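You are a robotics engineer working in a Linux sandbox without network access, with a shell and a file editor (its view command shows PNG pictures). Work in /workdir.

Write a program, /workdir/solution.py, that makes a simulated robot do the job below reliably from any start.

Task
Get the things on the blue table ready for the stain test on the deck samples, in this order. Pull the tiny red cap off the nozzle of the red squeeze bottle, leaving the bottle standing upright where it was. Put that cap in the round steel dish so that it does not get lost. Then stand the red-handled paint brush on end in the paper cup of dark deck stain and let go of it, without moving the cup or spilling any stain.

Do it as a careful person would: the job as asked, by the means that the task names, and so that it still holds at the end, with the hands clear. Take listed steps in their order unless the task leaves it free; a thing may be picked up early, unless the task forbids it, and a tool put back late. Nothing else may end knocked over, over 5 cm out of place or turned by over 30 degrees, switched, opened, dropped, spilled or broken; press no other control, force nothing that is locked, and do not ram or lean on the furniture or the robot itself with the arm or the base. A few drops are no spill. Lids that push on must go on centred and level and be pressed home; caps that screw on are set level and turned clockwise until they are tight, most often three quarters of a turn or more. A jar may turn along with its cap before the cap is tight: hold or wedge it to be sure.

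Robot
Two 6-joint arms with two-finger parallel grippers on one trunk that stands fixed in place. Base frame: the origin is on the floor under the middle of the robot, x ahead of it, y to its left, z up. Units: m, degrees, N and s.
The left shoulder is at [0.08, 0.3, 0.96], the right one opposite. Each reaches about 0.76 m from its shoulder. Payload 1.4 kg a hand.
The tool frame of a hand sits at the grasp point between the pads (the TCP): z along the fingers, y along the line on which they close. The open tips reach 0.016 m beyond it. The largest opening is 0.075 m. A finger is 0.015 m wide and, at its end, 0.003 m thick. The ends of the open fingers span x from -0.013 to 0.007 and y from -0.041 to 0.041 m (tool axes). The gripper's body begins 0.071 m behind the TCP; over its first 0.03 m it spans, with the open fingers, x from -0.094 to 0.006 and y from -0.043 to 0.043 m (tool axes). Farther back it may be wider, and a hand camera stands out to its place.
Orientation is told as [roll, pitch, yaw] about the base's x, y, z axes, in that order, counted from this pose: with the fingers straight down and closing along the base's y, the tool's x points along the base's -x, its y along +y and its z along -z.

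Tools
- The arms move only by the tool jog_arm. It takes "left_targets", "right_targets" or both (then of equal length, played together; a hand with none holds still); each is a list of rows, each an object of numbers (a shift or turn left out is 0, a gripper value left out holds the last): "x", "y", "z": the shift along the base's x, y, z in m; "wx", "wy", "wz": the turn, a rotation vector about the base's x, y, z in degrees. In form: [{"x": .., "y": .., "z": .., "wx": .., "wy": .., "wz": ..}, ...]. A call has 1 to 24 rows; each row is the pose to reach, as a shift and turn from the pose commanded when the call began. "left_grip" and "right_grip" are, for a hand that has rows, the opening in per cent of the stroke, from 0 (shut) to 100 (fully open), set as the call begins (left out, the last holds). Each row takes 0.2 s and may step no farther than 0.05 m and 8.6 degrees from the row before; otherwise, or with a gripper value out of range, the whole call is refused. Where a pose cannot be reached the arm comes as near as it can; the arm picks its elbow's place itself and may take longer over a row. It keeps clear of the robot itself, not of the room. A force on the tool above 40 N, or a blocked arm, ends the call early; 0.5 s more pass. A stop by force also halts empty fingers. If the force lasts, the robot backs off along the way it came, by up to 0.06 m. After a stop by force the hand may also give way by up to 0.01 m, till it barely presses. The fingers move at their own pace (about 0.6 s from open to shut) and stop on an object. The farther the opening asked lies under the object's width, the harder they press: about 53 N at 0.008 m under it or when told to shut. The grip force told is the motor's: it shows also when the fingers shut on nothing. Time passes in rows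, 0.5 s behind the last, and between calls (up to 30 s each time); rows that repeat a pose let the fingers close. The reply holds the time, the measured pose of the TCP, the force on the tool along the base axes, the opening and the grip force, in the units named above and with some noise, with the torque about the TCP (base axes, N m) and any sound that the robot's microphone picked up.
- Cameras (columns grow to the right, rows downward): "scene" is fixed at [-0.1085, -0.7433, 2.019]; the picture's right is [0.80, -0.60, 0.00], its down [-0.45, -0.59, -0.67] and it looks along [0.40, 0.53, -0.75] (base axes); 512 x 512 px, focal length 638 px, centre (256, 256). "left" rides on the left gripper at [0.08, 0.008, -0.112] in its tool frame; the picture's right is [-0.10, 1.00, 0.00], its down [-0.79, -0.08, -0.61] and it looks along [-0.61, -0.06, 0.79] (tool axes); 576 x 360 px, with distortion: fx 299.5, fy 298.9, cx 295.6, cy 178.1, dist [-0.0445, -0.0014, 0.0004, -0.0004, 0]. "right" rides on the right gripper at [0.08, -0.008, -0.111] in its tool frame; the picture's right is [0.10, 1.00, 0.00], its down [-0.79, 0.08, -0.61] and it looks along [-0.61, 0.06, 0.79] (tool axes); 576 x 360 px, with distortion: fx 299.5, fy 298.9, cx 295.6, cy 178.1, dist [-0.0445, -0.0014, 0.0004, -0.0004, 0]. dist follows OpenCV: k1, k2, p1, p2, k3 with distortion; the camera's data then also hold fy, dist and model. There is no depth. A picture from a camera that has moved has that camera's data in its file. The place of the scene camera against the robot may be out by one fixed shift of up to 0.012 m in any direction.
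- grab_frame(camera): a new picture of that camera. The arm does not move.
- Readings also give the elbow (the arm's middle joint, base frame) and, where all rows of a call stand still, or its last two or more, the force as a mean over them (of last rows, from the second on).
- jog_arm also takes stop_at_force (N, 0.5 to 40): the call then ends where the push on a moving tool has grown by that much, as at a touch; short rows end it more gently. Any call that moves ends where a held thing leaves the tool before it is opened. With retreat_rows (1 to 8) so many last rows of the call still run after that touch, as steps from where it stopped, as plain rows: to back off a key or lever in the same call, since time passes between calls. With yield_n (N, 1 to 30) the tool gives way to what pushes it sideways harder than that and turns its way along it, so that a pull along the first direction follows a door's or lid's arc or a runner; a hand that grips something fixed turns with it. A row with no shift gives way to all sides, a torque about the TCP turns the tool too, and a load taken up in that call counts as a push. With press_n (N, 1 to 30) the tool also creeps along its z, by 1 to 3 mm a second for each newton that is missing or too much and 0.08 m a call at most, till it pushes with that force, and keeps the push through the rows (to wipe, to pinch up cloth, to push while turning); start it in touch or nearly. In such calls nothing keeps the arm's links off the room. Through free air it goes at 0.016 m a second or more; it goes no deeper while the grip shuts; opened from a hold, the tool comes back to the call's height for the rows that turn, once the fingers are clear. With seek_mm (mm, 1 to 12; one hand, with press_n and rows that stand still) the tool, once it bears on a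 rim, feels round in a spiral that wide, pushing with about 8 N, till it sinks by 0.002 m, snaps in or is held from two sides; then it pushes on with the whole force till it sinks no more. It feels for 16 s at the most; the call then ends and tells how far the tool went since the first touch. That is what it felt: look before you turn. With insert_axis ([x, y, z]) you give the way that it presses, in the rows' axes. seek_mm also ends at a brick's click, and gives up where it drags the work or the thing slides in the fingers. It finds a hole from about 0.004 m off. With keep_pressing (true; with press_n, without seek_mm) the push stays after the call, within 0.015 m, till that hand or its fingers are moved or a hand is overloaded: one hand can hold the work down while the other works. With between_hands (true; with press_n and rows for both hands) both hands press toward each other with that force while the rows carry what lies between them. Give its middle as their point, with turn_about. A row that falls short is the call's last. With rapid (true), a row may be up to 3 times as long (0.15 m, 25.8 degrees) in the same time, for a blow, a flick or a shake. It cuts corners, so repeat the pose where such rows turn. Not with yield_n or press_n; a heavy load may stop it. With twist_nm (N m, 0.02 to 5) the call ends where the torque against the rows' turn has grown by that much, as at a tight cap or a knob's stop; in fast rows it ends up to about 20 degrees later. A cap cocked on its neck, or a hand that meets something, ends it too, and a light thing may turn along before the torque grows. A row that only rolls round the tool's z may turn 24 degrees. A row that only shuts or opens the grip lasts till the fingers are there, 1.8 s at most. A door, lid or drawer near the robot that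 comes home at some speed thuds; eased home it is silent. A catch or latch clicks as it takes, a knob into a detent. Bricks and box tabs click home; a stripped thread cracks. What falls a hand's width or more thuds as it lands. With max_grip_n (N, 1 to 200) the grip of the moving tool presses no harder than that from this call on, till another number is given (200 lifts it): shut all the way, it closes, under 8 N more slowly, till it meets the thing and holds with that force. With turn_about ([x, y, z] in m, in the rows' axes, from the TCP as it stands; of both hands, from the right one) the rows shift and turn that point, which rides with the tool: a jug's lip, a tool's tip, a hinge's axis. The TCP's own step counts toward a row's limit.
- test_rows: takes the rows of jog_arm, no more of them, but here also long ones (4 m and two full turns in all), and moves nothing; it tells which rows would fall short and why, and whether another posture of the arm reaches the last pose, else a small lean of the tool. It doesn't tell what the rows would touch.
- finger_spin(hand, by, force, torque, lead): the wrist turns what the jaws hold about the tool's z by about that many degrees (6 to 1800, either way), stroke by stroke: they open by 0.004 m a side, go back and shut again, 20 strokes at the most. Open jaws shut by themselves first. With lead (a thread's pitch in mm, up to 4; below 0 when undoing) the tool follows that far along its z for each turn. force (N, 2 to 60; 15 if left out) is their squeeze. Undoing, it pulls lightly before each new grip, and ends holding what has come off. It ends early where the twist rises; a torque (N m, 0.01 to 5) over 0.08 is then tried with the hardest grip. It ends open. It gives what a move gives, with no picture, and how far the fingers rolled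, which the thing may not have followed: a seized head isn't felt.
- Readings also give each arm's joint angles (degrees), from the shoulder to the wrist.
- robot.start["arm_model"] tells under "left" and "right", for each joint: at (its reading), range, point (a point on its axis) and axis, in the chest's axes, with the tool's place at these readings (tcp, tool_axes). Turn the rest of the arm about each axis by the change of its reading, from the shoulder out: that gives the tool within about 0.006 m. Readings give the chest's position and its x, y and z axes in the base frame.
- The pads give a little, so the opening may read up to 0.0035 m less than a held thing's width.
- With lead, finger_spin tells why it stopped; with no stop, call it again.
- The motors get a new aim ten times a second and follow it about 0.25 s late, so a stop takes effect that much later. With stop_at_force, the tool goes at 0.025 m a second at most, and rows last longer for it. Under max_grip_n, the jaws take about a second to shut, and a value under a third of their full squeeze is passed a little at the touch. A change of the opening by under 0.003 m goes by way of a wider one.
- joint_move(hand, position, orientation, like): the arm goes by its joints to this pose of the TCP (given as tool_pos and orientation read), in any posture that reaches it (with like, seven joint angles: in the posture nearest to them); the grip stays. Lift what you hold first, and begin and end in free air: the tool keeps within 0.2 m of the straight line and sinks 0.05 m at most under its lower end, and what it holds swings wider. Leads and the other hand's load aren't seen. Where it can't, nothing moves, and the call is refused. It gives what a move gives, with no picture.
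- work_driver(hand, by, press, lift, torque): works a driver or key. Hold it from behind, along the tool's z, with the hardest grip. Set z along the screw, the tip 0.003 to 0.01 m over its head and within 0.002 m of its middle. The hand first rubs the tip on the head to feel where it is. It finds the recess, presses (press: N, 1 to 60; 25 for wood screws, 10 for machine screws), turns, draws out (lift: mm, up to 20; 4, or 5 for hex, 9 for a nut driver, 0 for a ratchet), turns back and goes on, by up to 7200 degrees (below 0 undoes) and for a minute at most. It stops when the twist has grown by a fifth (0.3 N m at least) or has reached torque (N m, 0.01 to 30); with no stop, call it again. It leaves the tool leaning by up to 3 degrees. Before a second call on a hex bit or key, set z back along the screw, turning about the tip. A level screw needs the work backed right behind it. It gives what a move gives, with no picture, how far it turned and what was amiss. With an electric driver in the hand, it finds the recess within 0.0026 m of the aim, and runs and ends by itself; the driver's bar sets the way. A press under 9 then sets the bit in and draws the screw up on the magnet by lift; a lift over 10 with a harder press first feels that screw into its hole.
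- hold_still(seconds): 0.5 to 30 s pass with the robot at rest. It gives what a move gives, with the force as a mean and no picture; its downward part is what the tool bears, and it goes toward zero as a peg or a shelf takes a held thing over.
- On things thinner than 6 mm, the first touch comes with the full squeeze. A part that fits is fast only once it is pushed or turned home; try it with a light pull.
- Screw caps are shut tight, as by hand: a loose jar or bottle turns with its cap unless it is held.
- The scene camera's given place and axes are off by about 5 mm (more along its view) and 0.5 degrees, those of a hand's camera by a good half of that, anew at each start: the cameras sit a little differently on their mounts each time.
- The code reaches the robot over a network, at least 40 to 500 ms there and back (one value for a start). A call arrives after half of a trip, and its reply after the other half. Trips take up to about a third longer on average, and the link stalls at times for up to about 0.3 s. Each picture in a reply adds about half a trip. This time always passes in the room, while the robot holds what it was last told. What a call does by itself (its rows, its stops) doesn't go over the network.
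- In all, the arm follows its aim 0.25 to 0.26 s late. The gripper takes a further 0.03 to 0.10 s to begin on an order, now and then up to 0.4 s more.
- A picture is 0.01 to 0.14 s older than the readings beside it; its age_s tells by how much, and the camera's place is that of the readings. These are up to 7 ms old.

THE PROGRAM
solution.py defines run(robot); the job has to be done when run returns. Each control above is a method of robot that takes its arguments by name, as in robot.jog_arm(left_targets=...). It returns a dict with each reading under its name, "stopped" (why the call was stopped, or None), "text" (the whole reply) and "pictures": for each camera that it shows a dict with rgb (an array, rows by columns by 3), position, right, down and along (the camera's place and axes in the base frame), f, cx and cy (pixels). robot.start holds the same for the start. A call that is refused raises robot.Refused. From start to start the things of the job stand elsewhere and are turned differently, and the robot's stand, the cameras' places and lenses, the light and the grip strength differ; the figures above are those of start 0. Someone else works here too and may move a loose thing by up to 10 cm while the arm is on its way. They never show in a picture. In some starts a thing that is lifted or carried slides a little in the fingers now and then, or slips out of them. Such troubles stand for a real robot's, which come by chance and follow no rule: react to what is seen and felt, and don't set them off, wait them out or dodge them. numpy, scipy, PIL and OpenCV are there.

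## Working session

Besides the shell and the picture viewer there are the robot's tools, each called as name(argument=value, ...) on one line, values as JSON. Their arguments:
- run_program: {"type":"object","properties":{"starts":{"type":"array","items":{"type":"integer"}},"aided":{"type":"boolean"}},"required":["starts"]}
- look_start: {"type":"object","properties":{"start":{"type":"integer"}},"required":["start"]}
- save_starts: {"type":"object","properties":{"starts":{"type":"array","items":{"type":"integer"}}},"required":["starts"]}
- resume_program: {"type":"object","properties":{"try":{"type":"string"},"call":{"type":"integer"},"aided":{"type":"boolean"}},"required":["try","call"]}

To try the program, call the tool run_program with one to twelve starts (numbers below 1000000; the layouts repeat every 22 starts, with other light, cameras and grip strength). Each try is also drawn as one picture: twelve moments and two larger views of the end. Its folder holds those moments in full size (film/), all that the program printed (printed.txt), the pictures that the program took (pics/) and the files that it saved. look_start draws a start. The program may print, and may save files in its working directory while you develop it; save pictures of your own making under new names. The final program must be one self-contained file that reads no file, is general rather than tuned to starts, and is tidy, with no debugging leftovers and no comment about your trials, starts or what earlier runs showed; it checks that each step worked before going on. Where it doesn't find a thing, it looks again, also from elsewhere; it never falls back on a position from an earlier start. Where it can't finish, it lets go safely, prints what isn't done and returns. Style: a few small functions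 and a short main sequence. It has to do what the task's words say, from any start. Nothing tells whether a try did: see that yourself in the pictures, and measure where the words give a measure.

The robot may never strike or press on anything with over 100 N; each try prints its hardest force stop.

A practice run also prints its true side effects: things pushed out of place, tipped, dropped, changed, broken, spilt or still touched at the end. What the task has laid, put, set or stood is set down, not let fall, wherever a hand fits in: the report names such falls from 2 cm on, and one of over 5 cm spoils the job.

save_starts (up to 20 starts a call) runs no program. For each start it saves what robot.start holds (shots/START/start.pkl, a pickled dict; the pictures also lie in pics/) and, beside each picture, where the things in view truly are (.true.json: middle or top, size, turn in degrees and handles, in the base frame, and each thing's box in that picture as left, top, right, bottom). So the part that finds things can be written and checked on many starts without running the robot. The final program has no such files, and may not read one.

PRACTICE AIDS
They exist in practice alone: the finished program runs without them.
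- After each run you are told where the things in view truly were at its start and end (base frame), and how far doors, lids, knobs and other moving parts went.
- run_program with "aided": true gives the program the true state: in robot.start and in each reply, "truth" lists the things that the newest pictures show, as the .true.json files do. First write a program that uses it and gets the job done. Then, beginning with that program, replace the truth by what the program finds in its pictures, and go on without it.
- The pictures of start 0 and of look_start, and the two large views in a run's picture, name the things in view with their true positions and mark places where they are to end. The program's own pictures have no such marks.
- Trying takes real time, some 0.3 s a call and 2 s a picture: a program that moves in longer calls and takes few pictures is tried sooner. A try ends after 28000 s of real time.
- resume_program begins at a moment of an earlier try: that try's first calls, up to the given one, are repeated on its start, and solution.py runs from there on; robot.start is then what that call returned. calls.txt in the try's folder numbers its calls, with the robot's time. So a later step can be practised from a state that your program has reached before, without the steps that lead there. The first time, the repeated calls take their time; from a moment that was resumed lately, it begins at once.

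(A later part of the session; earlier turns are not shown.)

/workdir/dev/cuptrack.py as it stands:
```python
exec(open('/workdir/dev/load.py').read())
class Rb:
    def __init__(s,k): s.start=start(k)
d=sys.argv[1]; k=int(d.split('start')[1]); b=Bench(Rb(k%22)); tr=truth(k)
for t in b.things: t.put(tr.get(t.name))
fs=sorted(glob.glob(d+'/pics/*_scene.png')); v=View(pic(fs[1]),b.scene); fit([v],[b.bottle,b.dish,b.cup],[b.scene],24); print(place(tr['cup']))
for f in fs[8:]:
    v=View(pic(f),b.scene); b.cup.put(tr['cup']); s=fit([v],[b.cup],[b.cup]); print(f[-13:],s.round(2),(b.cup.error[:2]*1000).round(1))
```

run_program(starts=[220,221,222,223,224,225,226,227,228,230,231,232])

```text
start 220: the program ran to its end; ended at 170 s after 120 calls; force stops 0; side effects: none; picture: runs/102_start220/film.png
truly, at the start (base frame, m): red squeeze bottle middle [0.727, 0.015, 1.006], turned -180.0 degrees; nozzle cap middle [0.727, 0.015, 1.119], turned -180.0 degrees; steel parts dish middle [0.454, 0.183, 0.921], turned 121.0 degrees; paint brush middle [0.442, -0.085, 0.908], turned -28.0 degrees; stain cup top [0.634, -0.24, 0.905], turned 45.0 degrees
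truly, at the end (base frame, m): red squeeze bottle middle [0.727, 0.015, 1.006], turned 180.0 degrees; nozzle cap middle [0.445, 0.188, 0.918], turned -75.0 degrees; steel parts dish middle [0.454, 0.183, 0.921], turned 121.0 degrees; paint brush middle [0.664, -0.236, 1.009], turned -173.0 degrees; stain cup top [0.634, -0.24, 0.905], turned 45.0 degrees
truly, parts that move: drill direction switch slides from 0 (shut) to 6 (open) mm: 0 at the start, 0 to 0 on the way, 0 at the end; drill clutch ring turns from 0 (shut) to 330 (open) degrees: 210 at the start, 210 to 210 on the way, 210 at the end; drill trigger slides from 0 (shut) to 8 (open) mm: -0 at the start, -0 to -0 on the way, -0 at the end; drill chuck turns from 0 (shut) to 360 (open) degrees: 0 at the start, 0 to 0 on the way, 0 at the end; stain remover spray trigger turns from 0 (shut) to 20 (open) degrees: -0 at the start, -0 to -0 on the way, -0 at the end
All done.

start 221: the program ran to its end; ended at 149 s after 107 calls; force stops 0; side effects: none; picture: runs/102_start221/film.png
truly, at the start (base frame, m): red squeeze bottle middle [0.579, 0.17, 1.006], turned -95.0 degrees; nozzle cap middle [0.579, 0.17, 1.119], turned -95.0 degrees; steel parts dish middle [0.37, 0.238, 0.921], turned -93.0 degrees; paint brush middle [0.447, 0.004, 0.908], turned -38.0 degrees; stain cup top [0.518, -0.217, 0.905], turned -170.0 degrees; cup of deck stain middle [0.518, -0.217, 0.956], turned -170.0 degrees
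truly, at the end (base frame, m): red squeeze bottle middle [0.579, 0.17, 1.006], turned -95.0 degrees; nozzle cap middle [0.389, 0.234, 0.918], turned -101.0 degrees; steel parts dish middle [0.37, 0.238, 0.921], turned -93.0 degrees; paint brush middle [0.547, -0.213, 1.01], turned -172.0 degrees; stain cup top [0.518, -0.217, 0.905], turned -170.0 degrees
truly, parts that move: drill chuck turns from 0 (shut) to 360 (open) degrees: 0 at the start, 0 to 0 on the way, 0 at the end; drill clutch ring turns from 0 (shut) to 330 (open) degrees: 210 at the start, 210 to 210 on the way, 210 at the end; drill direction switch slides from 0 (shut) to 6 (open) mm: 0 at the start, 0 to 0 on the way, 0 at the end; drill trigger slides from 0 (shut) to 8 (open) mm: -0 at the start, -0 to -0 on the way, -0 at the end
All done.

start 222: the program ran to its end; ended at 179 s after 120 calls; force stops 0; side effects: none; picture: runs/102_start222/film.png
truly, at the start (base frame, m): red squeeze bottle middle [0.788, 0.303, 1.006], turned 23.0 degrees; steel parts dish middle [0.451, 0.174, 0.921], turned -96.0 degrees; paint brush middle [0.448, -0.069, 0.908], turned -129.0 degrees; cup of deck stain middle [0.647, -0.199, 0.956], turned -50.0 degrees
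truly, at the end (base frame, m): red squeeze bottle middle [0.788, 0.303, 1.006], turned 23.0 degrees; steel parts dish middle [0.451, 0.174, 0.921], turned -96.0 degrees; paint brush middle [0.676, -0.193, 1.009], turned -168.0 degrees; stain cup top [0.647, -0.199, 0.905], turned -50.0 degrees
truly, parts that move: drill chuck turns from 0 (shut) to 360 (open) degrees: 0 at the start, 0 to 0 on the way, 0 at the end; drill clutch ring turns from 0 (shut) to 330 (open) degrees: 210 at the start, 210 to 210 on the way, 210 at the end; drill direction switch slides from 0 (shut) to 6 (open) mm: 0 at the start, 0 to 0 on the way, 0 at the end; stain remover spray trigger turns from 0 (shut) to 20 (open) degrees: -0 at the start, -0 to -0 on the way, -0 at the end
All done.

start 223: the program ran to its end; ended at 168 s after 109 calls; force stops 0; side effects: none; picture: runs/102_start223/film.png
truly, at the start (base frame, m): red squeeze bottle middle [0.665, 0.147, 1.006], turned -76.0 degrees; nozzle cap middle [0.665, 0.147, 1.119], turned -76.0 degrees; steel parts dish middle [0.512, 0.15, 0.921], turned -69.0 degrees; paint brush middle [0.403, -0.072, 0.908], turned -114.0 degrees; stain cup top [0.552, -0.142, 0.905], turned 77.0 degrees
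truly, at the end (base frame, m): red squeeze bottle middle [0.665, 0.147, 1.006], turned -76.0 degrees; nozzle cap middle [0.528, 0.144, 0.918], turned -84.0 degrees; steel parts dish middle [0.512, 0.15, 0.921], turned -69.0 degrees; paint brush middle [0.581, -0.135, 1.009], turned -166.0 degrees; stain cup top [0.552, -0.142, 0.905], turned 76.0 degrees
truly, parts that move: drill chuck turns from 0 (shut) to 360 (open) degrees: 0 at the start, 0 to 0 on the way, 0 at the end; drill clutch ring turns from 0 (shut) to 330 (open) degrees: 210 at the start, 210 to 210 on the way, 210 at the end; drill direction switch slides from 0 (shut) to 6 (open) mm: 0 at the start, 0 to 0 on the way, 0 at the end; drill trigger slides from 0 (shut) to 8 (open) mm: -0 at the start, -0 to -0 on the way, -0 at the end
All done.

start 224: the program ran to its end; ended at 183 s after 117 calls; force stops 0; side effects: none; picture: runs/102_start224/film.png
truly, at the start (base frame, m): red squeeze bottle middle [0.723, 0.073, 1.006], turned 103.0 degrees; nozzle cap middle [0.723, 0.073, 1.119], turned 103.0 degrees; steel parts dish middle [0.381, 0.248, 0.921], turned -48.0 degrees; paint brush middle [0.4, -0.124, 0.908], turned -97.0 degrees; stain cup top [0.669, -0.198, 0.905], turned -17.0 degrees
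truly, at the end (base frame, m): red squeeze bottle middle [0.723, 0.073, 1.006], turned 103.0 degrees; steel parts dish middle [0.381, 0.248, 0.921], turned -48.0 degrees; paint brush middle [0.698, -0.194, 1.01], turned -172.0 degrees; stain cup top [0.669, -0.198, 0.905], turned -17.0 degrees
truly, parts that move: drill direction switch slides from 0 (shut) to 6 (open) mm: 0 at the start, 0 to 0 on the way, 0 at the end; drill clutch ring turns from 0 (shut) to 330 (open) degrees: 210 at the start, 210 to 210 on the way, 210 at the end; drill trigger slides from 0 (shut) to 8 (open) mm: -0 at the start, -0 to -0 on the way, -0 at the end; drill chuck turns from 0 (shut) to 360 (open) degrees: 0 at the start, 0 to 0 on the way, 0 at the end; stain remover spray trigger turns from 0 (shut) to 20 (open) degrees: -0 at the start, -0 to -0 on the way, -0 at the end
All done.

start 225: the program ran to its end; ended at 252 s after 149 calls; force stops 0; side effects: none; picture: runs/102_start225/film.png
truly, at the start (base frame, m): red squeeze bottle middle [0.604, -0.018, 1.006], turned -77.0 degrees; nozzle cap middle [0.604, -0.018, 1.119], turned -77.0 degrees; steel parts dish middle [0.44, 0.014, 0.921], turned -155.0 degrees; paint brush middle [0.495, -0.246, 0.908], turned -138.0 degrees; stain cup top [0.526, -0.417, 0.905], turned -127.0 degrees; cup of deck stain middle [0.526, -0.417, 0.956], turned -127.0 degrees
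truly, at the end (base frame, m): red squeeze bottle middle [0.604, -0.018, 1.006], turned -77.0 degrees; nozzle cap middle [0.455, 0.004, 0.918], turned -133.0 degrees; steel parts dish middle [0.44, 0.014, 0.921], turned -155.0 degrees; paint brush middle [0.556, -0.423, 1.009], turned 168.0 degrees; stain cup top [0.526, -0.417, 0.905], turned -127.0 degrees; cup of deck stain middle [0.526, -0.417, 0.956], turned -127.0 degrees
truly, parts that move: drill clutch ring turns from 0 (shut) to 330 (open) degrees: 210 at the start, 210 to 210 on the way, 210 at the end; drill direction switch slides from 0 (shut) to 6 (open) mm: 0 at the start, 0 to 0 on the way, 0 at the end; drill chuck turns from 0 (shut) to 360 (open) degrees: 0 at the start, 0 to 0 on the way, 0 at the end; drill trigger slides from 0 (shut) to 8 (open) mm: -0 at the start, -0 to -0 on the way, -0 at the end
Could not yet pull the cap off the bottle: the cap did not come off.
Could not yet stand the brush in the cup: the brush has been moved.
All done.

start 226: the program ran to its end; ended at 165 s after 112 calls; force stops 0; side effects: none; picture: runs/102_start226/film.png
truly, at the start (base frame, m): red squeeze bottle middle [0.747, -0.036, 1.006], turned -109.0 degrees; nozzle cap middle [0.747, -0.036, 1.119], turned -109.0 degrees; steel parts dish middle [0.471, 0.036, 0.921], turned -150.0 degrees; paint brush middle [0.431, -0.15, 0.908], turned -159.0 degrees; stain cup top [0.564, -0.356, 0.905], turned -120.0 degrees; cup of deck stain middle [0.564, -0.356, 0.956], turned -120.0 degrees
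truly, at the end (base frame, m): red squeeze bottle middle [0.747, -0.035, 1.006], turned -109.0 degrees; steel parts dish middle [0.471, 0.036, 0.921], turned -150.0 degrees; paint brush middle [0.594, -0.36, 1.009], turned 173.0 degrees; stain cup top [0.564, -0.356, 0.905], turned -120.0 degrees
truly, parts that move: drill direction switch slides from 0 (shut) to 6 (open) mm: 0 at the start, 0 to 0 on the way, 0 at the end; drill trigger slides from 0 (shut) to 8 (open) mm: -0 at the start, -0 to -0 on the way, -0 at the end; drill clutch ring turns from 0 (shut) to 330 (open) degrees: 210 at the start, 210 to 210 on the way, 210 at the end; drill chuck turns from 0 (shut) to 360 (open) degrees: 0 at the start, 0 to 0 on the way, 0 at the end; stain remover spray trigger turns from 0 (shut) to 20 (open) degrees: -0 at the start, -0 to -0 on the way, -0 at the end
All done.

start 227: the program ran to its end; ended at 223 s after 163 calls; force stops 0; side effects: none; picture: runs/102_start227/film.png
truly, at the start (base frame, m): red squeeze bottle middle [0.698, 0.028, 1.006], turned 141.0 degrees; nozzle cap middle [0.698, 0.028, 1.119], turned 141.0 degrees; steel parts dish middle [0.392, 0.229, 0.921], turned 80.0 degrees; paint brush middle [0.468, -0.124, 0.908], turned -33.0 degrees; cup of deck stain middle [0.565, -0.3, 0.956], turned 87.0 degrees
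truly, at the end (base frame, m): red squeeze bottle middle [0.698, 0.028, 1.006], turned 141.0 degrees; steel parts dish middle [0.392, 0.229, 0.921], turned 80.0 degrees; paint brush middle [0.595, -0.301, 1.009], turned 178.0 degrees; stain cup top [0.565, -0.3, 0.905], turned 87.0 degrees
truly, parts that move: drill direction switch slides from 0 (shut) to 6 (open) mm: 0 at the start, 0 to 0 on the way, 0 at the end; drill clutch ring turns from 0 (shut) to 330 (open) degrees: 210 at the start, 210 to 210 on the way, 210 at the end; drill trigger slides from 0 (shut) to 8 (open) mm: -0 at the start, -0 to -0 on the way, -0 at the end; drill chuck turns from 0 (shut) to 360 (open) degrees: 0 at the start, 0 to 0 on the way, 0 at the end; stain remover spray trigger turns from 0 (shut) to 20 (open) degrees: -0 at the start, -0 to -0 on the way, -0 at the end
Could not yet stand the brush in the cup: the brush slipped out of the fingers.
Could not yet stand the brush in the cup: the left arm was stopped: stopped in row 1 (right hand): the held thing left the tool; the commanded pose is now the measured one.
All done.

start 228: the program ran to its end; ended at 181 s after 131 calls; force stops 0; side effects: none; picture: runs/102_start228/film.png
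truly, at the start (base frame, m): red squeeze bottle middle [0.679, 0.071, 1.006], turned -134.0 degrees; steel parts dish middle [0.433, 0.167, 0.921], turned -10.0 degrees; paint brush middle [0.494, -0.077, 0.908], turned -151.0 degrees; cup of deck stain middle [0.56, -0.338, 0.956], turned 126.0 degrees
truly, at the end (base frame, m): red squeeze bottle middle [0.679, 0.071, 1.006], turned -134.0 degrees; steel parts dish middle [0.433, 0.167, 0.921], turned -9.0 degrees; paint brush middle [0.589, -0.34, 1.01], turned 175.0 degrees; stain cup top [0.56, -0.338, 0.905], turned 126.0 degrees
truly, parts that move: drill chuck turns from 0 (shut) to 360 (open) degrees: 0 at the start, 0 to 0 on the way, 0 at the end; drill clutch ring turns from 0 (shut) to 330 (open) degrees: 210 at the start, 210 to 210 on the way, 210 at the end; drill direction switch slides from 0 (shut) to 6 (open) mm: 0 at the start, 0 to 0 on the way, 0 at the end; drill trigger slides from 0 (shut) to 8 (open) mm: -0 at the start, -0 to -0 on the way, -0 at the end
All done.

start 230: the program ran to its end; ended at 193 s after 110 calls; force stops 0; side effects: none; picture: runs/102_start230/film.png
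truly, at the start (base frame, m): red squeeze bottle middle [0.704, 0.296, 1.006], turned -103.0 degrees; steel parts dish middle [0.525, 0.231, 0.921], turned 172.0 degrees; paint brush middle [0.377, -0.138, 0.908], turned 105.0 degrees; cup of deck stain middle [0.578, -0.197, 0.956], turned -7.0 degrees
truly, at the end (base frame, m): red squeeze bottle middle [0.704, 0.296, 1.006], turned -103.0 degrees; steel parts dish middle [0.525, 0.231, 0.921], turned 172.0 degrees; paint brush middle [0.607, -0.191, 1.01], turned -169.0 degrees; stain cup top [0.578, -0.197, 0.905], turned -7.0 degrees
truly, parts that move: drill chuck turns from 0 (shut) to 360 (open) degrees: 0 at the start, 0 to 0 on the way, 0 at the end; drill clutch ring turns from 0 (shut) to 330 (open) degrees: 210 at the start, 210 to 210 on the way, 210 at the end; drill direction switch slides from 0 (shut) to 6 (open) mm: 0 at the start, 0 to 0 on the way, 0 at the end; drill trigger slides from 0 (shut) to 8 (open) mm: -0 at the start, -0 to -0 on the way, -0 at the end
All done.

start 231: the program ran to its end; ended at 217 s after 139 calls; force stops 0; side effects: none; picture: runs/102_start231/film.png
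truly, at the start (base frame, m): red squeeze bottle middle [0.801, 0.212, 1.006], turned -88.0 degrees; nozzle cap middle [0.801, 0.212, 1.119], turned -88.0 degrees; steel parts dish middle [0.42, 0.071, 0.921], turned -146.0 degrees; paint brush middle [0.508, -0.166, 0.908], turned -144.0 degrees; stain cup top [0.697, -0.241, 0.905], turned -149.0 degrees; cup of deck stain middle [0.697, -0.241, 0.956], turned -149.0 degrees
truly, at the end (base frame, m): red squeeze bottle middle [0.801, 0.212, 0.995]; nozzle cap middle [0.408, 0.077, 0.918], turned -123.0 degrees; steel parts dish middle [0.42, 0.071, 0.921], turned -146.0 degrees; paint brush middle [0.724, -0.235, 1.01], turned -175.0 degrees; stain cup top [0.695, -0.238, 0.905], turned -148.0 degrees
truly, parts that move: drill chuck turns from 0 (shut) to 360 (open) degrees: 0 at the start, 0 to 0 on the way, 0 at the end; drill clutch ring turns from 0 (shut) to 330 (open) degrees: 210 at the start, 210 to 210 on the way, 210 at the end; drill trigger slides from 0 (shut) to 8 (open) mm: -0 at the start, -0 to -0 on the way, -0 at the end; drill direction switch slides from 0 (shut) to 6 (open) mm: 0 at the start, 0 to 0 on the way, 0 at the end; stain remover spray trigger turns from 0 (shut) to 20 (open) degrees: -0 at the start, -0 to -0 on the way, -0 at the end
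Could not yet stand the brush in the cup: the brush has been moved.
All done.

start 232: the program ran to its end; ended at 164 s after 119 calls; force stops 0; side effects: none; picture: runs/102_start232/film.png
truly, at the start (base frame, m): red squeeze bottle middle [0.654, 0.133, 1.006], turned -92.0 degrees; steel parts dish middle [0.455, 0.199, 0.921], turned -87.0 degrees; paint brush middle [0.43, -0.055, 0.908], turned 110.0 degrees; cup of deck stain middle [0.686, -0.322, 0.956], turned -122.0 degrees
truly, at the end (base frame, m): red squeeze bottle middle [0.654, 0.133, 1.006], turned -92.0 degrees; steel parts dish middle [0.455, 0.199, 0.921], turned -87.0 degrees; paint brush middle [0.715, -0.323, 1.01], turned 179.0 degrees; stain cup top [0.686, -0.322, 0.905], turned -122.0 degrees
truly, parts that move: drill chuck turns from 0 (shut) to 360 (open) degrees: 0 at the start, 0 to 0 on the way, 0 at the end; drill clutch ring turns from 0 (shut) to 330 (open) degrees: 210 at the start, 210 to 210 on the way, 210 at the end; drill direction switch slides from 0 (shut) to 6 (open) mm: 0 at the start, 0 to 0 on the way, 0 at the end; drill trigger slides from 0 (shut) to 8 (open) mm: -0 at the start, -0 to -0 on the way, -0 at the end; stain remover spray trigger turns from 0 (shut) to 20 (open) degrees: -0 at the start, -0 to -0 on the way, -0 at the end
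All done.
```

```bash
cd /workdir && python3 dev/check.py 'runs/102_*' "$(cat dev/dishes.json)"; python3 dev/cuptrack.py runs/102_start231 | tail -12; tail -42 runs/102_start231/calls.txt | cut -c1-100 | paste - - - 
```

```text
095_scene.png [[0.97]] [-0.   0.1]
096_scene.png [[0.97]] [-0.   0.1]
100_scene.png [[0.97]] [-0.1  0. ]
103_scene.png [[0.86]] [-0.1  0.1]
109_scene.png [[0.74]] [0.  0.2]
115_scene.png [[0.97]] [-0.1  0. ]
123_scene.png [[0.65]] [0.  0.6]
127_scene.png [[0.6]] [-1.2  1.6]
131_scene.png [[0.59]] [0.1 0.7]
136_scene.png [[0.58]] [-1.2  1.7]
141_scene.png [[0.61]] [-0.   0.8]
153_scene.png [[0.61]] [-1.  3.]
98 156.5 s jog_arm	99 158.3 s jog_arm	100 160.8 s jog_arm
101 161.0 s grab_frame	102 166.9 s jog_arm	103 167.9 s jog_arm
104 169.6 s jog_arm	105 175.3 s jog_arm	106 176.6 s jog_arm
107 176.8 s grab_frame	108 177.2 s grab_frame	109 177.7 s grab_frame
110 179.8 s jog_arm	111 180.0 s grab_frame	112 180.4 s grab_frame
113 180.8 s grab_frame	114 183.2 s jog_arm	115 183.5 s grab_frame
116 183.9 s grab_frame	117 184.3 s grab_frame	118 186.9 s jog_arm
119 187.8 s jog_arm	120 188.1 s grab_frame	121 188.4 s grab_frame
122 188.9 s grab_frame	123 192.4 s jog_arm	124 193.4 s jog_arm
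125 193.6 s grab_frame	126 194.0 s grab_frame	127 194.4 s grab_frame
128 196.2 s jog_arm	129 197.1 s jog_arm	130 198.1 s jog_arm
131 199.0 s jog_arm	132 201.0 s jog_arm	133 202.9 s jog_arm
134 204.9 s jog_arm	135 209.2 s jog_arm	136 209.5 s grab_frame
137 209.9 s grab_frame	138 216.1 s jog_arm	139 217.2 s jog_arm
```

View /workdir/runs/102_start231/film.png

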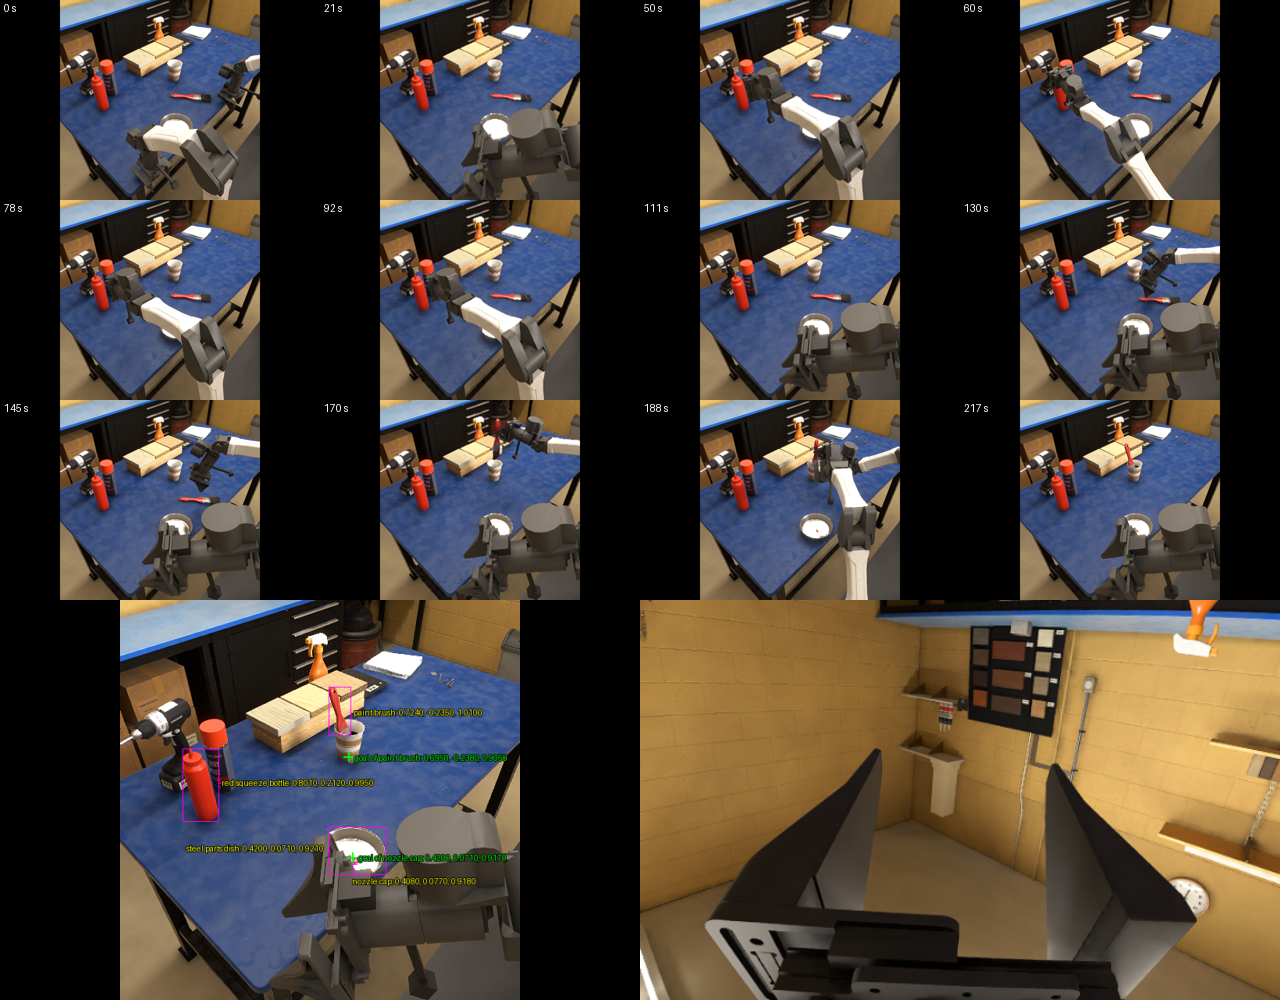

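View /workdir/dev/s.png

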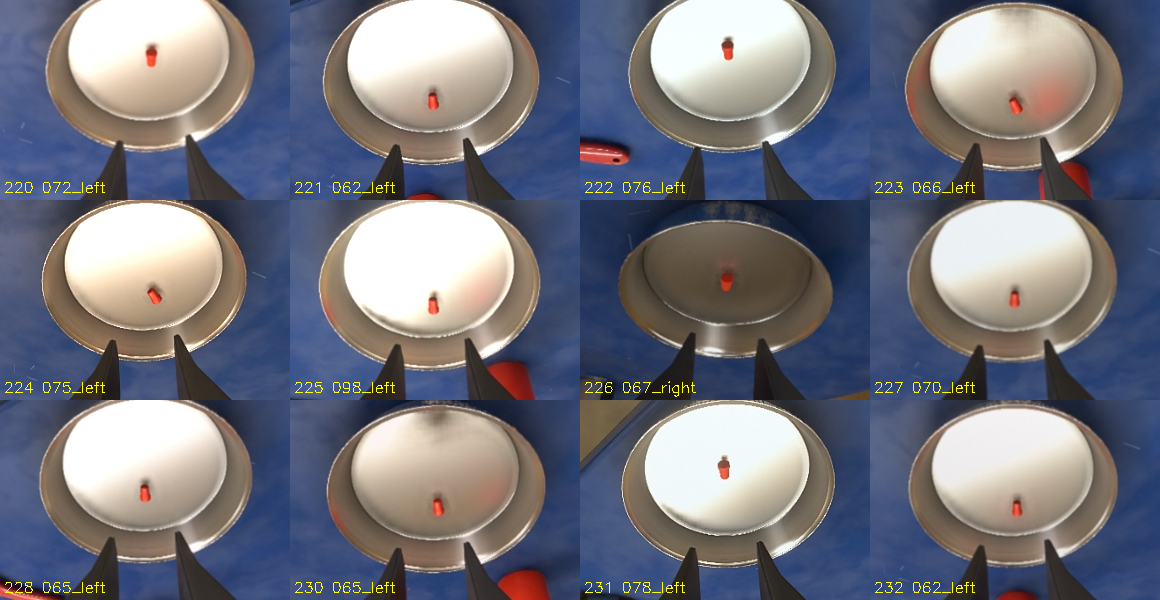

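```bash
cd /workdir && sed -n 24,75p runs/102_start225/calls.txt | cut -c1-120 | paste - - - ; ls runs/102_start225/pics/*.png | sed -n 14,50p | xargs -n1 basename | tr '\n' ' '
```

```text
24 58.6 s grab_frame	25 60.9 s jog_arm	26 62.0 s jog_arm
27 62.4 s grab_frame	28 62.9 s grab_frame	29 65.2 s jog_arm
30 65.6 s grab_frame	31 66.2 s grab_frame	32 67.9 s jog_arm
33 68.3 s grab_frame	34 68.8 s grab_frame	35 74.2 s jog_arm
36 74.5 s grab_frame	37 76.3 s jog_arm	38 77.4 s jog_arm
39 78.5 s jog_arm	40 79.8 s jog_arm	41 80.1 s grab_frame
42 82.5 s jog_arm	43 82.9 s grab_frame	44 85.4 s jog_arm
45 88.7 s jog_arm	46 94.4 s jog_arm	47 94.8 s grab_frame
48 97.9 s jog_arm	49 102.4 s jog_arm	50 102.7 s grab_frame
51 103.3 s grab_frame	52 105.6 s jog_arm	53 106.0 s grab_frame
54 106.5 s grab_frame	55 108.9 s jog_arm	56 110.0 s jog_arm
57 110.4 s grab_frame	58 110.9 s grab_frame	59 112.5 s jog_arm
60 113.5 s jog_arm	61 113.9 s grab_frame	62 114.4 s grab_frame
63 115.9 s jog_arm	64 120.9 s jog_arm	65 121.3 s grab_frame
66 123.1 s jog_arm	67 124.1 s jog_arm	68 125.2 s jog_arm
69 125.6 s grab_frame	70 127.1 s jog_arm	71 128.8 s jog_arm
72 132.1 s jog_arm	73 132.4 s grab_frame	74 133.0 s grab_frame
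75 133.6 s grab_frame		
029_left.png 030_scene.png 033_left.png 034_scene.png 036_left.png 037_scene.png 039_left.png 040_scene.png 043_left.png 049_left.png 051_left.png 057_scene.png 061_left.png 062_scene.png 064_left.png 065_scene.png 068_left.png 069_scene.png 072_left.png 073_scene.png 077_left.png 081_left.png 086_left.png 087_scene.png 088_scene.png 090_left.png 091_scene.png 098_left.png 099_scene.png 101_scene.png 102_scene.png 105_right.png 106_scene.png 108_right.png 109_scene.png 112_scene.png 113_scene.png 
```

```bash
cd /workdir && python3 - <<'EOF'
import cv2,numpy as np
d='runs/102_start225/pics/'
t=[]
for n in ['039','043','049','051','072','077','081']:
    im=cv2.imread(d+n+'_left.png')[90:340,170:420]; im=cv2.resize(im,None,fx=1.5,fy=1.5,interpolation=cv2.INTER_CUBIC); cv2.putText(im,n,(3,16),0,.6,(0,255,255),2); t.append(im)
t.append(t[0]*0)
cv2.imwrite('dev/s.jpg',np.vstack([np.hstack(t[:4]),np.hstack(t[4:])]))
EOF
```

```text
(no output)
```

View /workdir/dev/s.jpg

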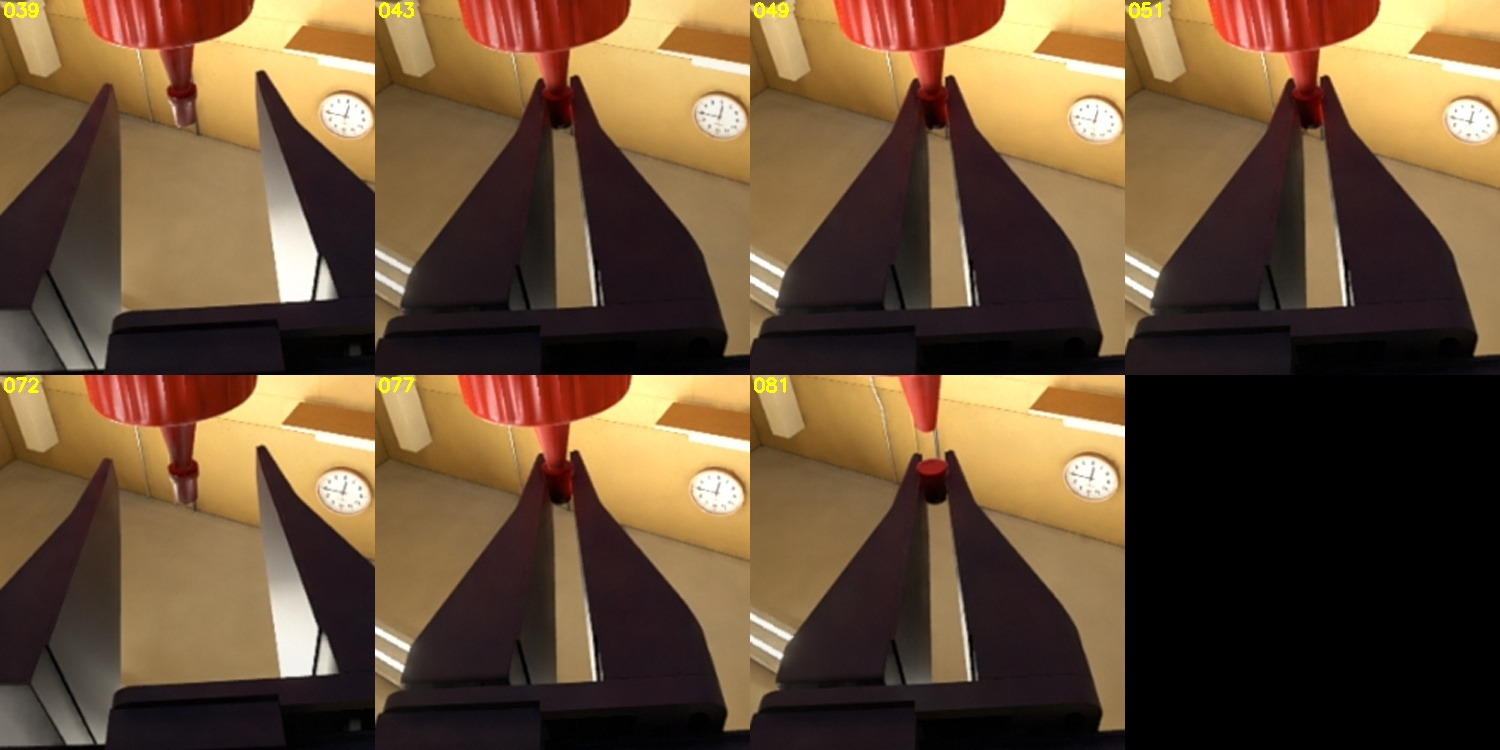

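run_program(starts=[233,234,235,236,237,238,239,240,241,242,243,244])

```text
start 233: the program ran to its end; ended at 148 s after 110 calls; force stops 0; side effects: none; picture: runs/103_start233/film.png
truly, at the start (base frame, m): red squeeze bottle middle [0.649, 0.181, 1.006], turned 60.0 degrees; nozzle cap middle [0.649, 0.181, 1.119], turned 60.0 degrees; steel parts dish middle [0.469, 0.203, 0.921], turned 161.0 degrees; paint brush middle [0.351, -0.191, 0.908], turned -85.0 degrees; stain cup top [0.505, -0.269, 0.905], turned 36.0 degrees; cup of deck stain middle [0.505, -0.269, 0.956], turned 36.0 degrees
truly, at the end (base frame, m): red squeeze bottle middle [0.649, 0.181, 1.006], turned 60.0 degrees; nozzle cap middle [0.501, 0.196, 0.918], turned 80.0 degrees; steel parts dish middle [0.469, 0.203, 0.921], turned 161.0 degrees; paint brush middle [0.534, -0.267, 1.01], turned -175.0 degrees; stain cup top [0.505, -0.269, 0.905], turned 36.0 degrees; cup of deck stain middle [0.505, -0.269, 0.956], turned 36.0 degrees
truly, parts that move: drill chuck turns from 0 (shut) to 360 (open) degrees: 0 at the start, 0 to 0 on the way, 0 at the end; drill clutch ring turns from 0 (shut) to 330 (open) degrees: 210 at the start, 210 to 210 on the way, 210 at the end; drill direction switch slides from 0 (shut) to 6 (open) mm: 0 at the start, 0 to 0 on the way, 0 at the end; drill trigger slides from 0 (shut) to 8 (open) mm: -0 at the start, -0 to -0 on the way, -0 at the end
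All done.

start 234: the program ran to its end; ended at 278 s after 178 calls; force stops 0; side effects: none; picture: runs/103_start234/film.png
truly, at the start (base frame, m): red squeeze bottle middle [0.652, -0.12, 1.006], turned 26.0 degrees; nozzle cap middle [0.652, -0.12, 1.119], turned 26.0 degrees; steel parts dish middle [0.417, 0.129, 0.921], turned -141.0 degrees; paint brush middle [0.512, -0.285, 0.908], turned 24.0 degrees; stain cup top [0.582, -0.429, 0.905], turned -145.0 degrees; cup of deck stain middle [0.582, -0.429, 0.956], turned -145.0 degrees
truly, at the end (base frame, m): red squeeze bottle middle [0.652, -0.119, 1.006], turned 26.0 degrees; steel parts dish middle [0.417, 0.129, 0.921], turned -141.0 degrees; paint brush middle [0.61, -0.437, 1.01], turned 163.0 degrees; stain cup top [0.582, -0.429, 0.905], turned -145.0 degrees
truly, parts that move: drill direction switch slides from 0 (shut) to 6 (open) mm: 0 at the start, 0 to 0 on the way, 0 at the end; drill trigger slides from 0 (shut) to 8 (open) mm: -0 at the start, -0 to -0 on the way, -0 at the end; drill clutch ring turns from 0 (shut) to 330 (open) degrees: 210 at the start, 210 to 210 on the way, 210 at the end; drill chuck turns from 0 (shut) to 360 (open) degrees: 0 at the start, 0 to 0 on the way, 0 at the end
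Could not yet pull the cap off the bottle: the cap did not come off.
Could not yet stand the brush in the cup: the brush has been moved.
All done.

start 235: the program ran to its end; ended at 207 s after 139 calls; force stops 0; side effects: none; picture: runs/103_start235/film.png
truly, at the start (base frame, m): red squeeze bottle middle [0.673, 0.089, 1.006], turned 10.0 degrees; steel parts dish middle [0.388, 0.155, 0.921], turned -145.0 degrees; paint brush middle [0.393, -0.118, 0.908], turned 70.0 degrees
truly, at the end (base frame, m): red squeeze bottle middle [0.672, 0.09, 1.006], turned 10.0 degrees; steel parts dish middle [0.388, 0.155, 0.921], turned -145.0 degrees; paint brush middle [0.661, -0.222, 1.009], turned -174.0 degrees; stain cup top [0.631, -0.225, 0.905], turned 18.0 degrees
truly, parts that move: drill chuck turns from 0 (shut) to 360 (open) degrees: 0 at the start, 0 to 0 on the way, 0 at the end; drill clutch ring turns from 0 (shut) to 330 (open) degrees: 210 at the start, 210 to 210 on the way, 210 at the end; drill direction switch slides from 0 (shut) to 6 (open) mm: 0 at the start, 0 to 0 on the way, 0 at the end; drill trigger slides from 0 (shut) to 8 (open) mm: -0 at the start, -0 to -0 on the way, -0 at the end
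All done.

start 236: the program ran to its end; ended at 156 s after 113 calls; force stops 0; side effects: none; picture: runs/103_start236/film.png
truly, at the start (base frame, m): red squeeze bottle middle [0.571, -0.044, 1.006], turned 48.0 degrees; nozzle cap middle [0.571, -0.044, 1.119], turned 48.0 degrees; steel parts dish middle [0.372, 0.109, 0.921], turned -35.0 degrees; paint brush middle [0.362, -0.164, 0.908], turned -86.0 degrees; cup of deck stain middle [0.492, -0.307, 0.956], turned -48.0 degrees
truly, at the end (base frame, m): red squeeze bottle middle [0.571, -0.044, 1.006], turned 48.0 degrees; nozzle cap middle [0.388, 0.1, 0.918], turned 61.0 degrees; steel parts dish middle [0.372, 0.109, 0.921], turned -35.0 degrees; paint brush middle [0.522, -0.311, 1.009], turned 172.0 degrees; stain cup top [0.492, -0.307, 0.905], turned -49.0 degrees; cup of deck stain middle [0.492, -0.307, 0.956], turned -49.0 degrees
truly, parts that move: drill direction switch slides from 0 (shut) to 6 (open) mm: 0 at the start, 0 to 0 on the way, 0 at the end; drill clutch ring turns from 0 (shut) to 330 (open) degrees: 210 at the start, 210 to 210 on the way, 210 at the end; drill chuck turns from 0 (shut) to 360 (open) degrees: 0 at the start, 0 to 0 on the way, 0 at the end; drill trigger slides from 0 (shut) to 8 (open) mm: -0 at the start, -0 to -0 on the way, -0 at the end
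All done.

start 237: the program ran to its end; ended at 207 s after 133 calls; force stops 0; side effects: none; picture: runs/103_start237/film.png
truly, at the start (base frame, m): red squeeze bottle middle [0.659, 0.153, 1.006], turned 84.0 degrees; nozzle cap middle [0.659, 0.153, 1.119], turned 84.0 degrees; steel parts dish middle [0.484, 0.243, 0.921], turned 171.0 degrees; paint brush middle [0.363, -0.18, 0.908], turned 73.0 degrees; cup of deck stain middle [0.598, -0.227, 0.956], turned -161.0 degrees
truly, at the end (base frame, m): red squeeze bottle middle [0.659, 0.153, 1.006], turned 84.0 degrees; steel parts dish middle [0.484, 0.243, 0.921], turned 171.0 degrees; paint brush middle [0.628, -0.224, 1.009], turned -173.0 degrees; stain cup top [0.598, -0.227, 0.905], turned -161.0 degrees
truly, parts that move: drill chuck turns from 0 (shut) to 360 (open) degrees: 0 at the start, 0 to 0 on the way, 0 at the end; drill clutch ring turns from 0 (shut) to 330 (open) degrees: 210 at the start, 210 to 210 on the way, 210 at the end; drill direction switch slides from 0 (shut) to 6 (open) mm: 0 at the start, 0 to 0 on the way, 0 at the end; drill trigger slides from 0 (shut) to 8 (open) mm: -0 at the start, -0 to -0 on the way, -0 at the end; stain remover spray trigger turns from 0 (shut) to 20 (open) degrees: -0 at the start, -0 to -0 on the way, -0 at the end
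Could not yet stand the brush in the cup: the brush has been moved.
All done.

start 238: the program ran to its end; ended at 190 s after 106 calls; force stops 0; side effects: none; picture: runs/103_start238/film.png
truly, at the start (base frame, m): red squeeze bottle middle [0.659, 0.111, 1.006], turned -74.0 degrees; steel parts dish middle [0.364, 0.124, 0.921], turned 97.0 degrees; paint brush middle [0.426, -0.161, 0.908], turned -163.0 degrees; stain cup top [0.641, -0.239, 0.905], turned 68.0 degrees
truly, at the end (base frame, m): red squeeze bottle middle [0.659, 0.111, 1.006], turned -74.0 degrees; steel parts dish middle [0.364, 0.124, 0.921], turned 97.0 degrees; paint brush middle [0.671, -0.238, 1.009], turned -178.0 degrees; stain cup top [0.641, -0.239, 0.905], turned 68.0 degrees
truly, parts that move: drill chuck turns from 0 (shut) to 360 (open) degrees: 0 at the start, 0 to 0 on the way, 0 at the end; drill clutch ring turns from 0 (shut) to 330 (open) degrees: 210 at the start, 210 to 210 on the way, 210 at the end; drill trigger slides from 0 (shut) to 8 (open) mm: -0 at the start, -0 to -0 on the way, -0 at the end; drill direction switch slides from 0 (shut) to 6 (open) mm: 0 at the start, 0 to 0 on the way, 0 at the end; stain remover spray trigger turns from 0 (shut) to 20 (open) degrees: -0 at the start, -0 to -0 on the way, -0 at the end
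All done.

start 239: the program ran to its end; ended at 263 s after 172 calls; force stops 0; side effects: none; picture: runs/103_start239/film.png
truly, at the start (base frame, m): red squeeze bottle middle [0.636, 0.189, 1.006], turned 141.0 degrees; nozzle cap middle [0.636, 0.189, 1.119], turned 141.0 degrees; steel parts dish middle [0.444, 0.233, 0.921], turned -34.0 degrees; paint brush middle [0.492, 0.008, 0.908], turned 164.0 degrees; stain cup top [0.66, -0.172, 0.905], turned -3.0 degrees
truly, at the end (base frame, m): red squeeze bottle middle [0.636, 0.189, 1.006], turned 141.0 degrees; steel parts dish middle [0.444, 0.233, 0.921], turned -34.0 degrees; paint brush middle [0.69, -0.168, 1.009], turned -172.0 degrees; stain cup top [0.66, -0.172, 0.905], turned -3.0 degrees
truly, parts that move: drill chuck turns from 0 (shut) to 360 (open) degrees: 0 at the start, 0 to 0 on the way, 0 at the end; drill clutch ring turns from 0 (shut) to 330 (open) degrees: 210 at the start, 210 to 210 on the way, 210 at the end; drill direction switch slides from 0 (shut) to 6 (open) mm: 0 at the start, 0 to 0 on the way, 0 at the end; drill trigger slides from 0 (shut) to 8 (open) mm: -0 at the start, -0 to -0 on the way, -0 at the end; stain remover spray trigger turns from 0 (shut) to 20 (open) degrees: -0 at the start, -0 to -0 on the way, -0 at the end
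Could not yet stand the brush in the cup: the brush slipped out of the fingers.
All done.

start 240: the program ran to its end; ended at 246 s after 151 calls; force stops 0; side effects: none; picture: runs/103_start240/film.png
truly, at the start (base frame, m): red squeeze bottle middle [0.672, 0.127, 1.006], turned -27.0 degrees; nozzle cap middle [0.672, 0.127, 1.119], turned -27.0 degrees; steel parts dish middle [0.521, 0.153, 0.921], turned -101.0 degrees; paint brush middle [0.468, -0.027, 0.908], turned 176.0 degrees; cup of deck stain middle [0.542, -0.187, 0.956], turned 88.0 degrees
truly, at the end (base frame, m): red squeeze bottle middle [0.672, 0.127, 1.006], turned -27.0 degrees; nozzle cap middle [0.534, 0.147, 0.918], turned -128.0 degrees; steel parts dish middle [0.521, 0.153, 0.921], turned -101.0 degrees; paint brush middle [0.57, -0.181, 1.01], turned -169.0 degrees; stain cup top [0.542, -0.187, 0.905], turned 88.0 degrees
truly, parts that move: drill direction switch slides from 0 (shut) to 6 (open) mm: 0 at the start, 0 to 0 on the way, 0 at the end; drill clutch ring turns from 0 (shut) to 330 (open) degrees: 210 at the start, 210 to 210 on the way, 210 at the end; drill trigger slides from 0 (shut) to 8 (open) mm: -0 at the start, -0 to -0 on the way, -0 at the end; drill chuck turns from 0 (shut) to 360 (open) degrees: 0 at the start, 0 to 0 on the way, 0 at the end
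All done.

start 241: the program ran to its end; ended at 166 s after 121 calls; force stops 0; side effects: none; picture: runs/103_start241/film.png
truly, at the start (base frame, m): red squeeze bottle middle [0.698, 0.02, 1.006], turned 78.0 degrees; nozzle cap middle [0.698, 0.02, 1.119], turned 78.0 degrees; steel parts dish middle [0.531, 0.13, 0.921], turned 150.0 degrees; paint brush middle [0.353, -0.2, 0.908], turned -82.0 degrees; stain cup top [0.522, -0.065, 0.905], turned 91.0 degrees; cup of deck stain middle [0.522, -0.065, 0.956], turned 91.0 degrees
truly, at the end (base frame, m): red squeeze bottle middle [0.698, 0.02, 0.995]; nozzle cap middle [0.536, 0.13, 0.918], turned 71.0 degrees; steel parts dish middle [0.531, 0.13, 0.921], turned 150.0 degrees; paint brush middle [0.549, -0.052, 1.009], turned -155.0 degrees; stain cup top [0.522, -0.065, 0.905], turned 90.0 degrees
truly, parts that move: drill direction switch slides from 0 (shut) to 6 (open) mm: 0 at the start, 0 to 0 on the way, 0 at the end; drill clutch ring turns from 0 (shut) to 330 (open) degrees: 210 at the start, 210 to 210 on the way, 210 at the end; drill trigger slides from 0 (shut) to 8 (open) mm: -0 at the start, -0 to -0 on the way, -0 at the end; drill chuck turns from 0 (shut) to 360 (open) degrees: 0 at the start, 0 to 0 on the way, 0 at the end
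All done.

start 242: the program ran to its end; ended at 178 s after 139 calls; force stops 0; side effects: none; picture: runs/103_start242/film.png
truly, at the start (base frame, m): red squeeze bottle middle [0.727, 0.015, 1.006], turned -180.0 degrees; nozzle cap middle [0.727, 0.015, 1.119], turned -180.0 degrees; steel parts dish middle [0.454, 0.183, 0.921], turned 121.0 degrees; paint brush middle [0.442, -0.085, 0.908], turned -28.0 degrees; stain cup top [0.634, -0.24, 0.905], turned 45.0 degrees
truly, at the end (base frame, m): red squeeze bottle middle [0.727, 0.015, 1.006], turned 180.0 degrees; steel parts dish middle [0.454, 0.183, 0.921], turned 121.0 degrees; paint brush middle [0.664, -0.237, 1.009], turned -174.0 degrees; stain cup top [0.634, -0.24, 0.905], turned 45.0 degrees
truly, parts that move: drill direction switch slides from 0 (shut) to 6 (open) mm: 0 at the start, 0 to 0 on the way, 0 at the end; drill clutch ring turns from 0 (shut) to 330 (open) degrees: 210 at the start, 210 to 210 on the way, 210 at the end; drill trigger slides from 0 (shut) to 8 (open) mm: -0 at the start, -0 to -0 on the way, -0 at the end; drill chuck turns from 0 (shut) to 360 (open) degrees: 0 at the start, 0 to 0 on the way, 0 at the end; stain remover spray trigger turns from 0 (shut) to 20 (open) degrees: -0 at the start, -0 to -0 on the way, -0 at the end
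Could not yet stand the brush in the cup: the brush has been moved.
All done.

start 243: the program ran to its end; ended at 201 s after 148 calls; force stops 0; side effects: none; picture: runs/103_start243/film.png
truly, at the start (base frame, m): red squeeze bottle middle [0.579, 0.17, 1.006], turned -95.0 degrees; nozzle cap middle [0.579, 0.17, 1.119], turned -95.0 degrees; steel parts dish middle [0.37, 0.238, 0.921], turned -93.0 degrees; paint brush middle [0.447, 0.004, 0.908], turned -38.0 degrees; cup of deck stain middle [0.518, -0.217, 0.956], turned -170.0 degrees
truly, at the end (base frame, m): red squeeze bottle middle [0.579, 0.17, 1.006], turned -95.0 degrees; steel parts dish middle [0.37, 0.238, 0.921], turned -93.0 degrees; paint brush middle [0.547, -0.214, 1.01], turned -173.0 degrees; stain cup top [0.518, -0.217, 0.905], turned -170.0 degrees
truly, parts that move: drill chuck turns from 0 (shut) to 360 (open) degrees: 0 at the start, 0 to 0 on the way, 0 at the end; drill clutch ring turns from 0 (shut) to 330 (open) degrees: 210 at the start, 210 to 210 on the way, 210 at the end; drill direction switch slides from 0 (shut) to 6 (open) mm: 0 at the start, 0 to 0 on the way, 0 at the end; drill trigger slides from 0 (shut) to 8 (open) mm: -0 at the start, -0 to -0 on the way, -0 at the end
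Could not yet stand the brush in the cup: the brush slipped out of the fingers.
All done.

start 244: the program ran to its end; ended at 142 s after 110 calls; force stops 0; side effects: none; picture: runs/103_start244/film.png
truly, at the start (base frame, m): red squeeze bottle middle [0.788, 0.303, 1.006], turned 23.0 degrees; steel parts dish middle [0.451, 0.174, 0.921], turned -96.0 degrees; paint brush middle [0.448, -0.069, 0.908], turned -129.0 degrees; cup of deck stain middle [0.647, -0.199, 0.956], turned -50.0 degrees
truly, at the end (base frame, m): red squeeze bottle middle [0.788, 0.303, 1.006], turned 23.0 degrees; steel parts dish middle [0.451, 0.174, 0.921], turned -96.0 degrees; paint brush middle [0.676, -0.192, 1.009], turned -167.0 degrees; stain cup top [0.647, -0.199, 0.905], turned -50.0 degrees
truly, parts that move: drill chuck turns from 0 (shut) to 360 (open) degrees: 0 at the start, 0 to 0 on the way, 0 at the end; drill clutch ring turns from 0 (shut) to 330 (open) degrees: 210 at the start, 210 to 210 on the way, 210 at the end; drill direction switch slides from 0 (shut) to 6 (open) mm: 0 at the start, 0 to 0 on the way, 0 at the end; stain remover spray trigger turns from 0 (shut) to 20 (open) degrees: -0 at the start, -0 to -0 on the way, -0 at the end
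All done.
```

```bash
cd /workdir && python3 dev/check.py 'runs/103_*' "$(cat dev/dishes.json)" && python3 - <<'EOF'
import cv2,numpy as np
a=cv2.imread('dev/s.png'); b=cv2.imread('dev/s.jpg')
a=cv2.resize(a,None,fx=.6,fy=.6,interpolation=cv2.INTER_AREA)
t=[b[r*250:(r+1)*250,c*400+75:c*400+325].copy() for r in range(3) for c in range(4)]
b=np.vstack([np.hstack(t[:6]),np.hstack(t[6:])])
a=np.pad(a,((0,0),(0,b.shape[1]-a.shape[1]),(0,0)))
cv2.imwrite('dev/s.jpg',np.vstack([a,b]))
EOF
```

```text
(no output)
```

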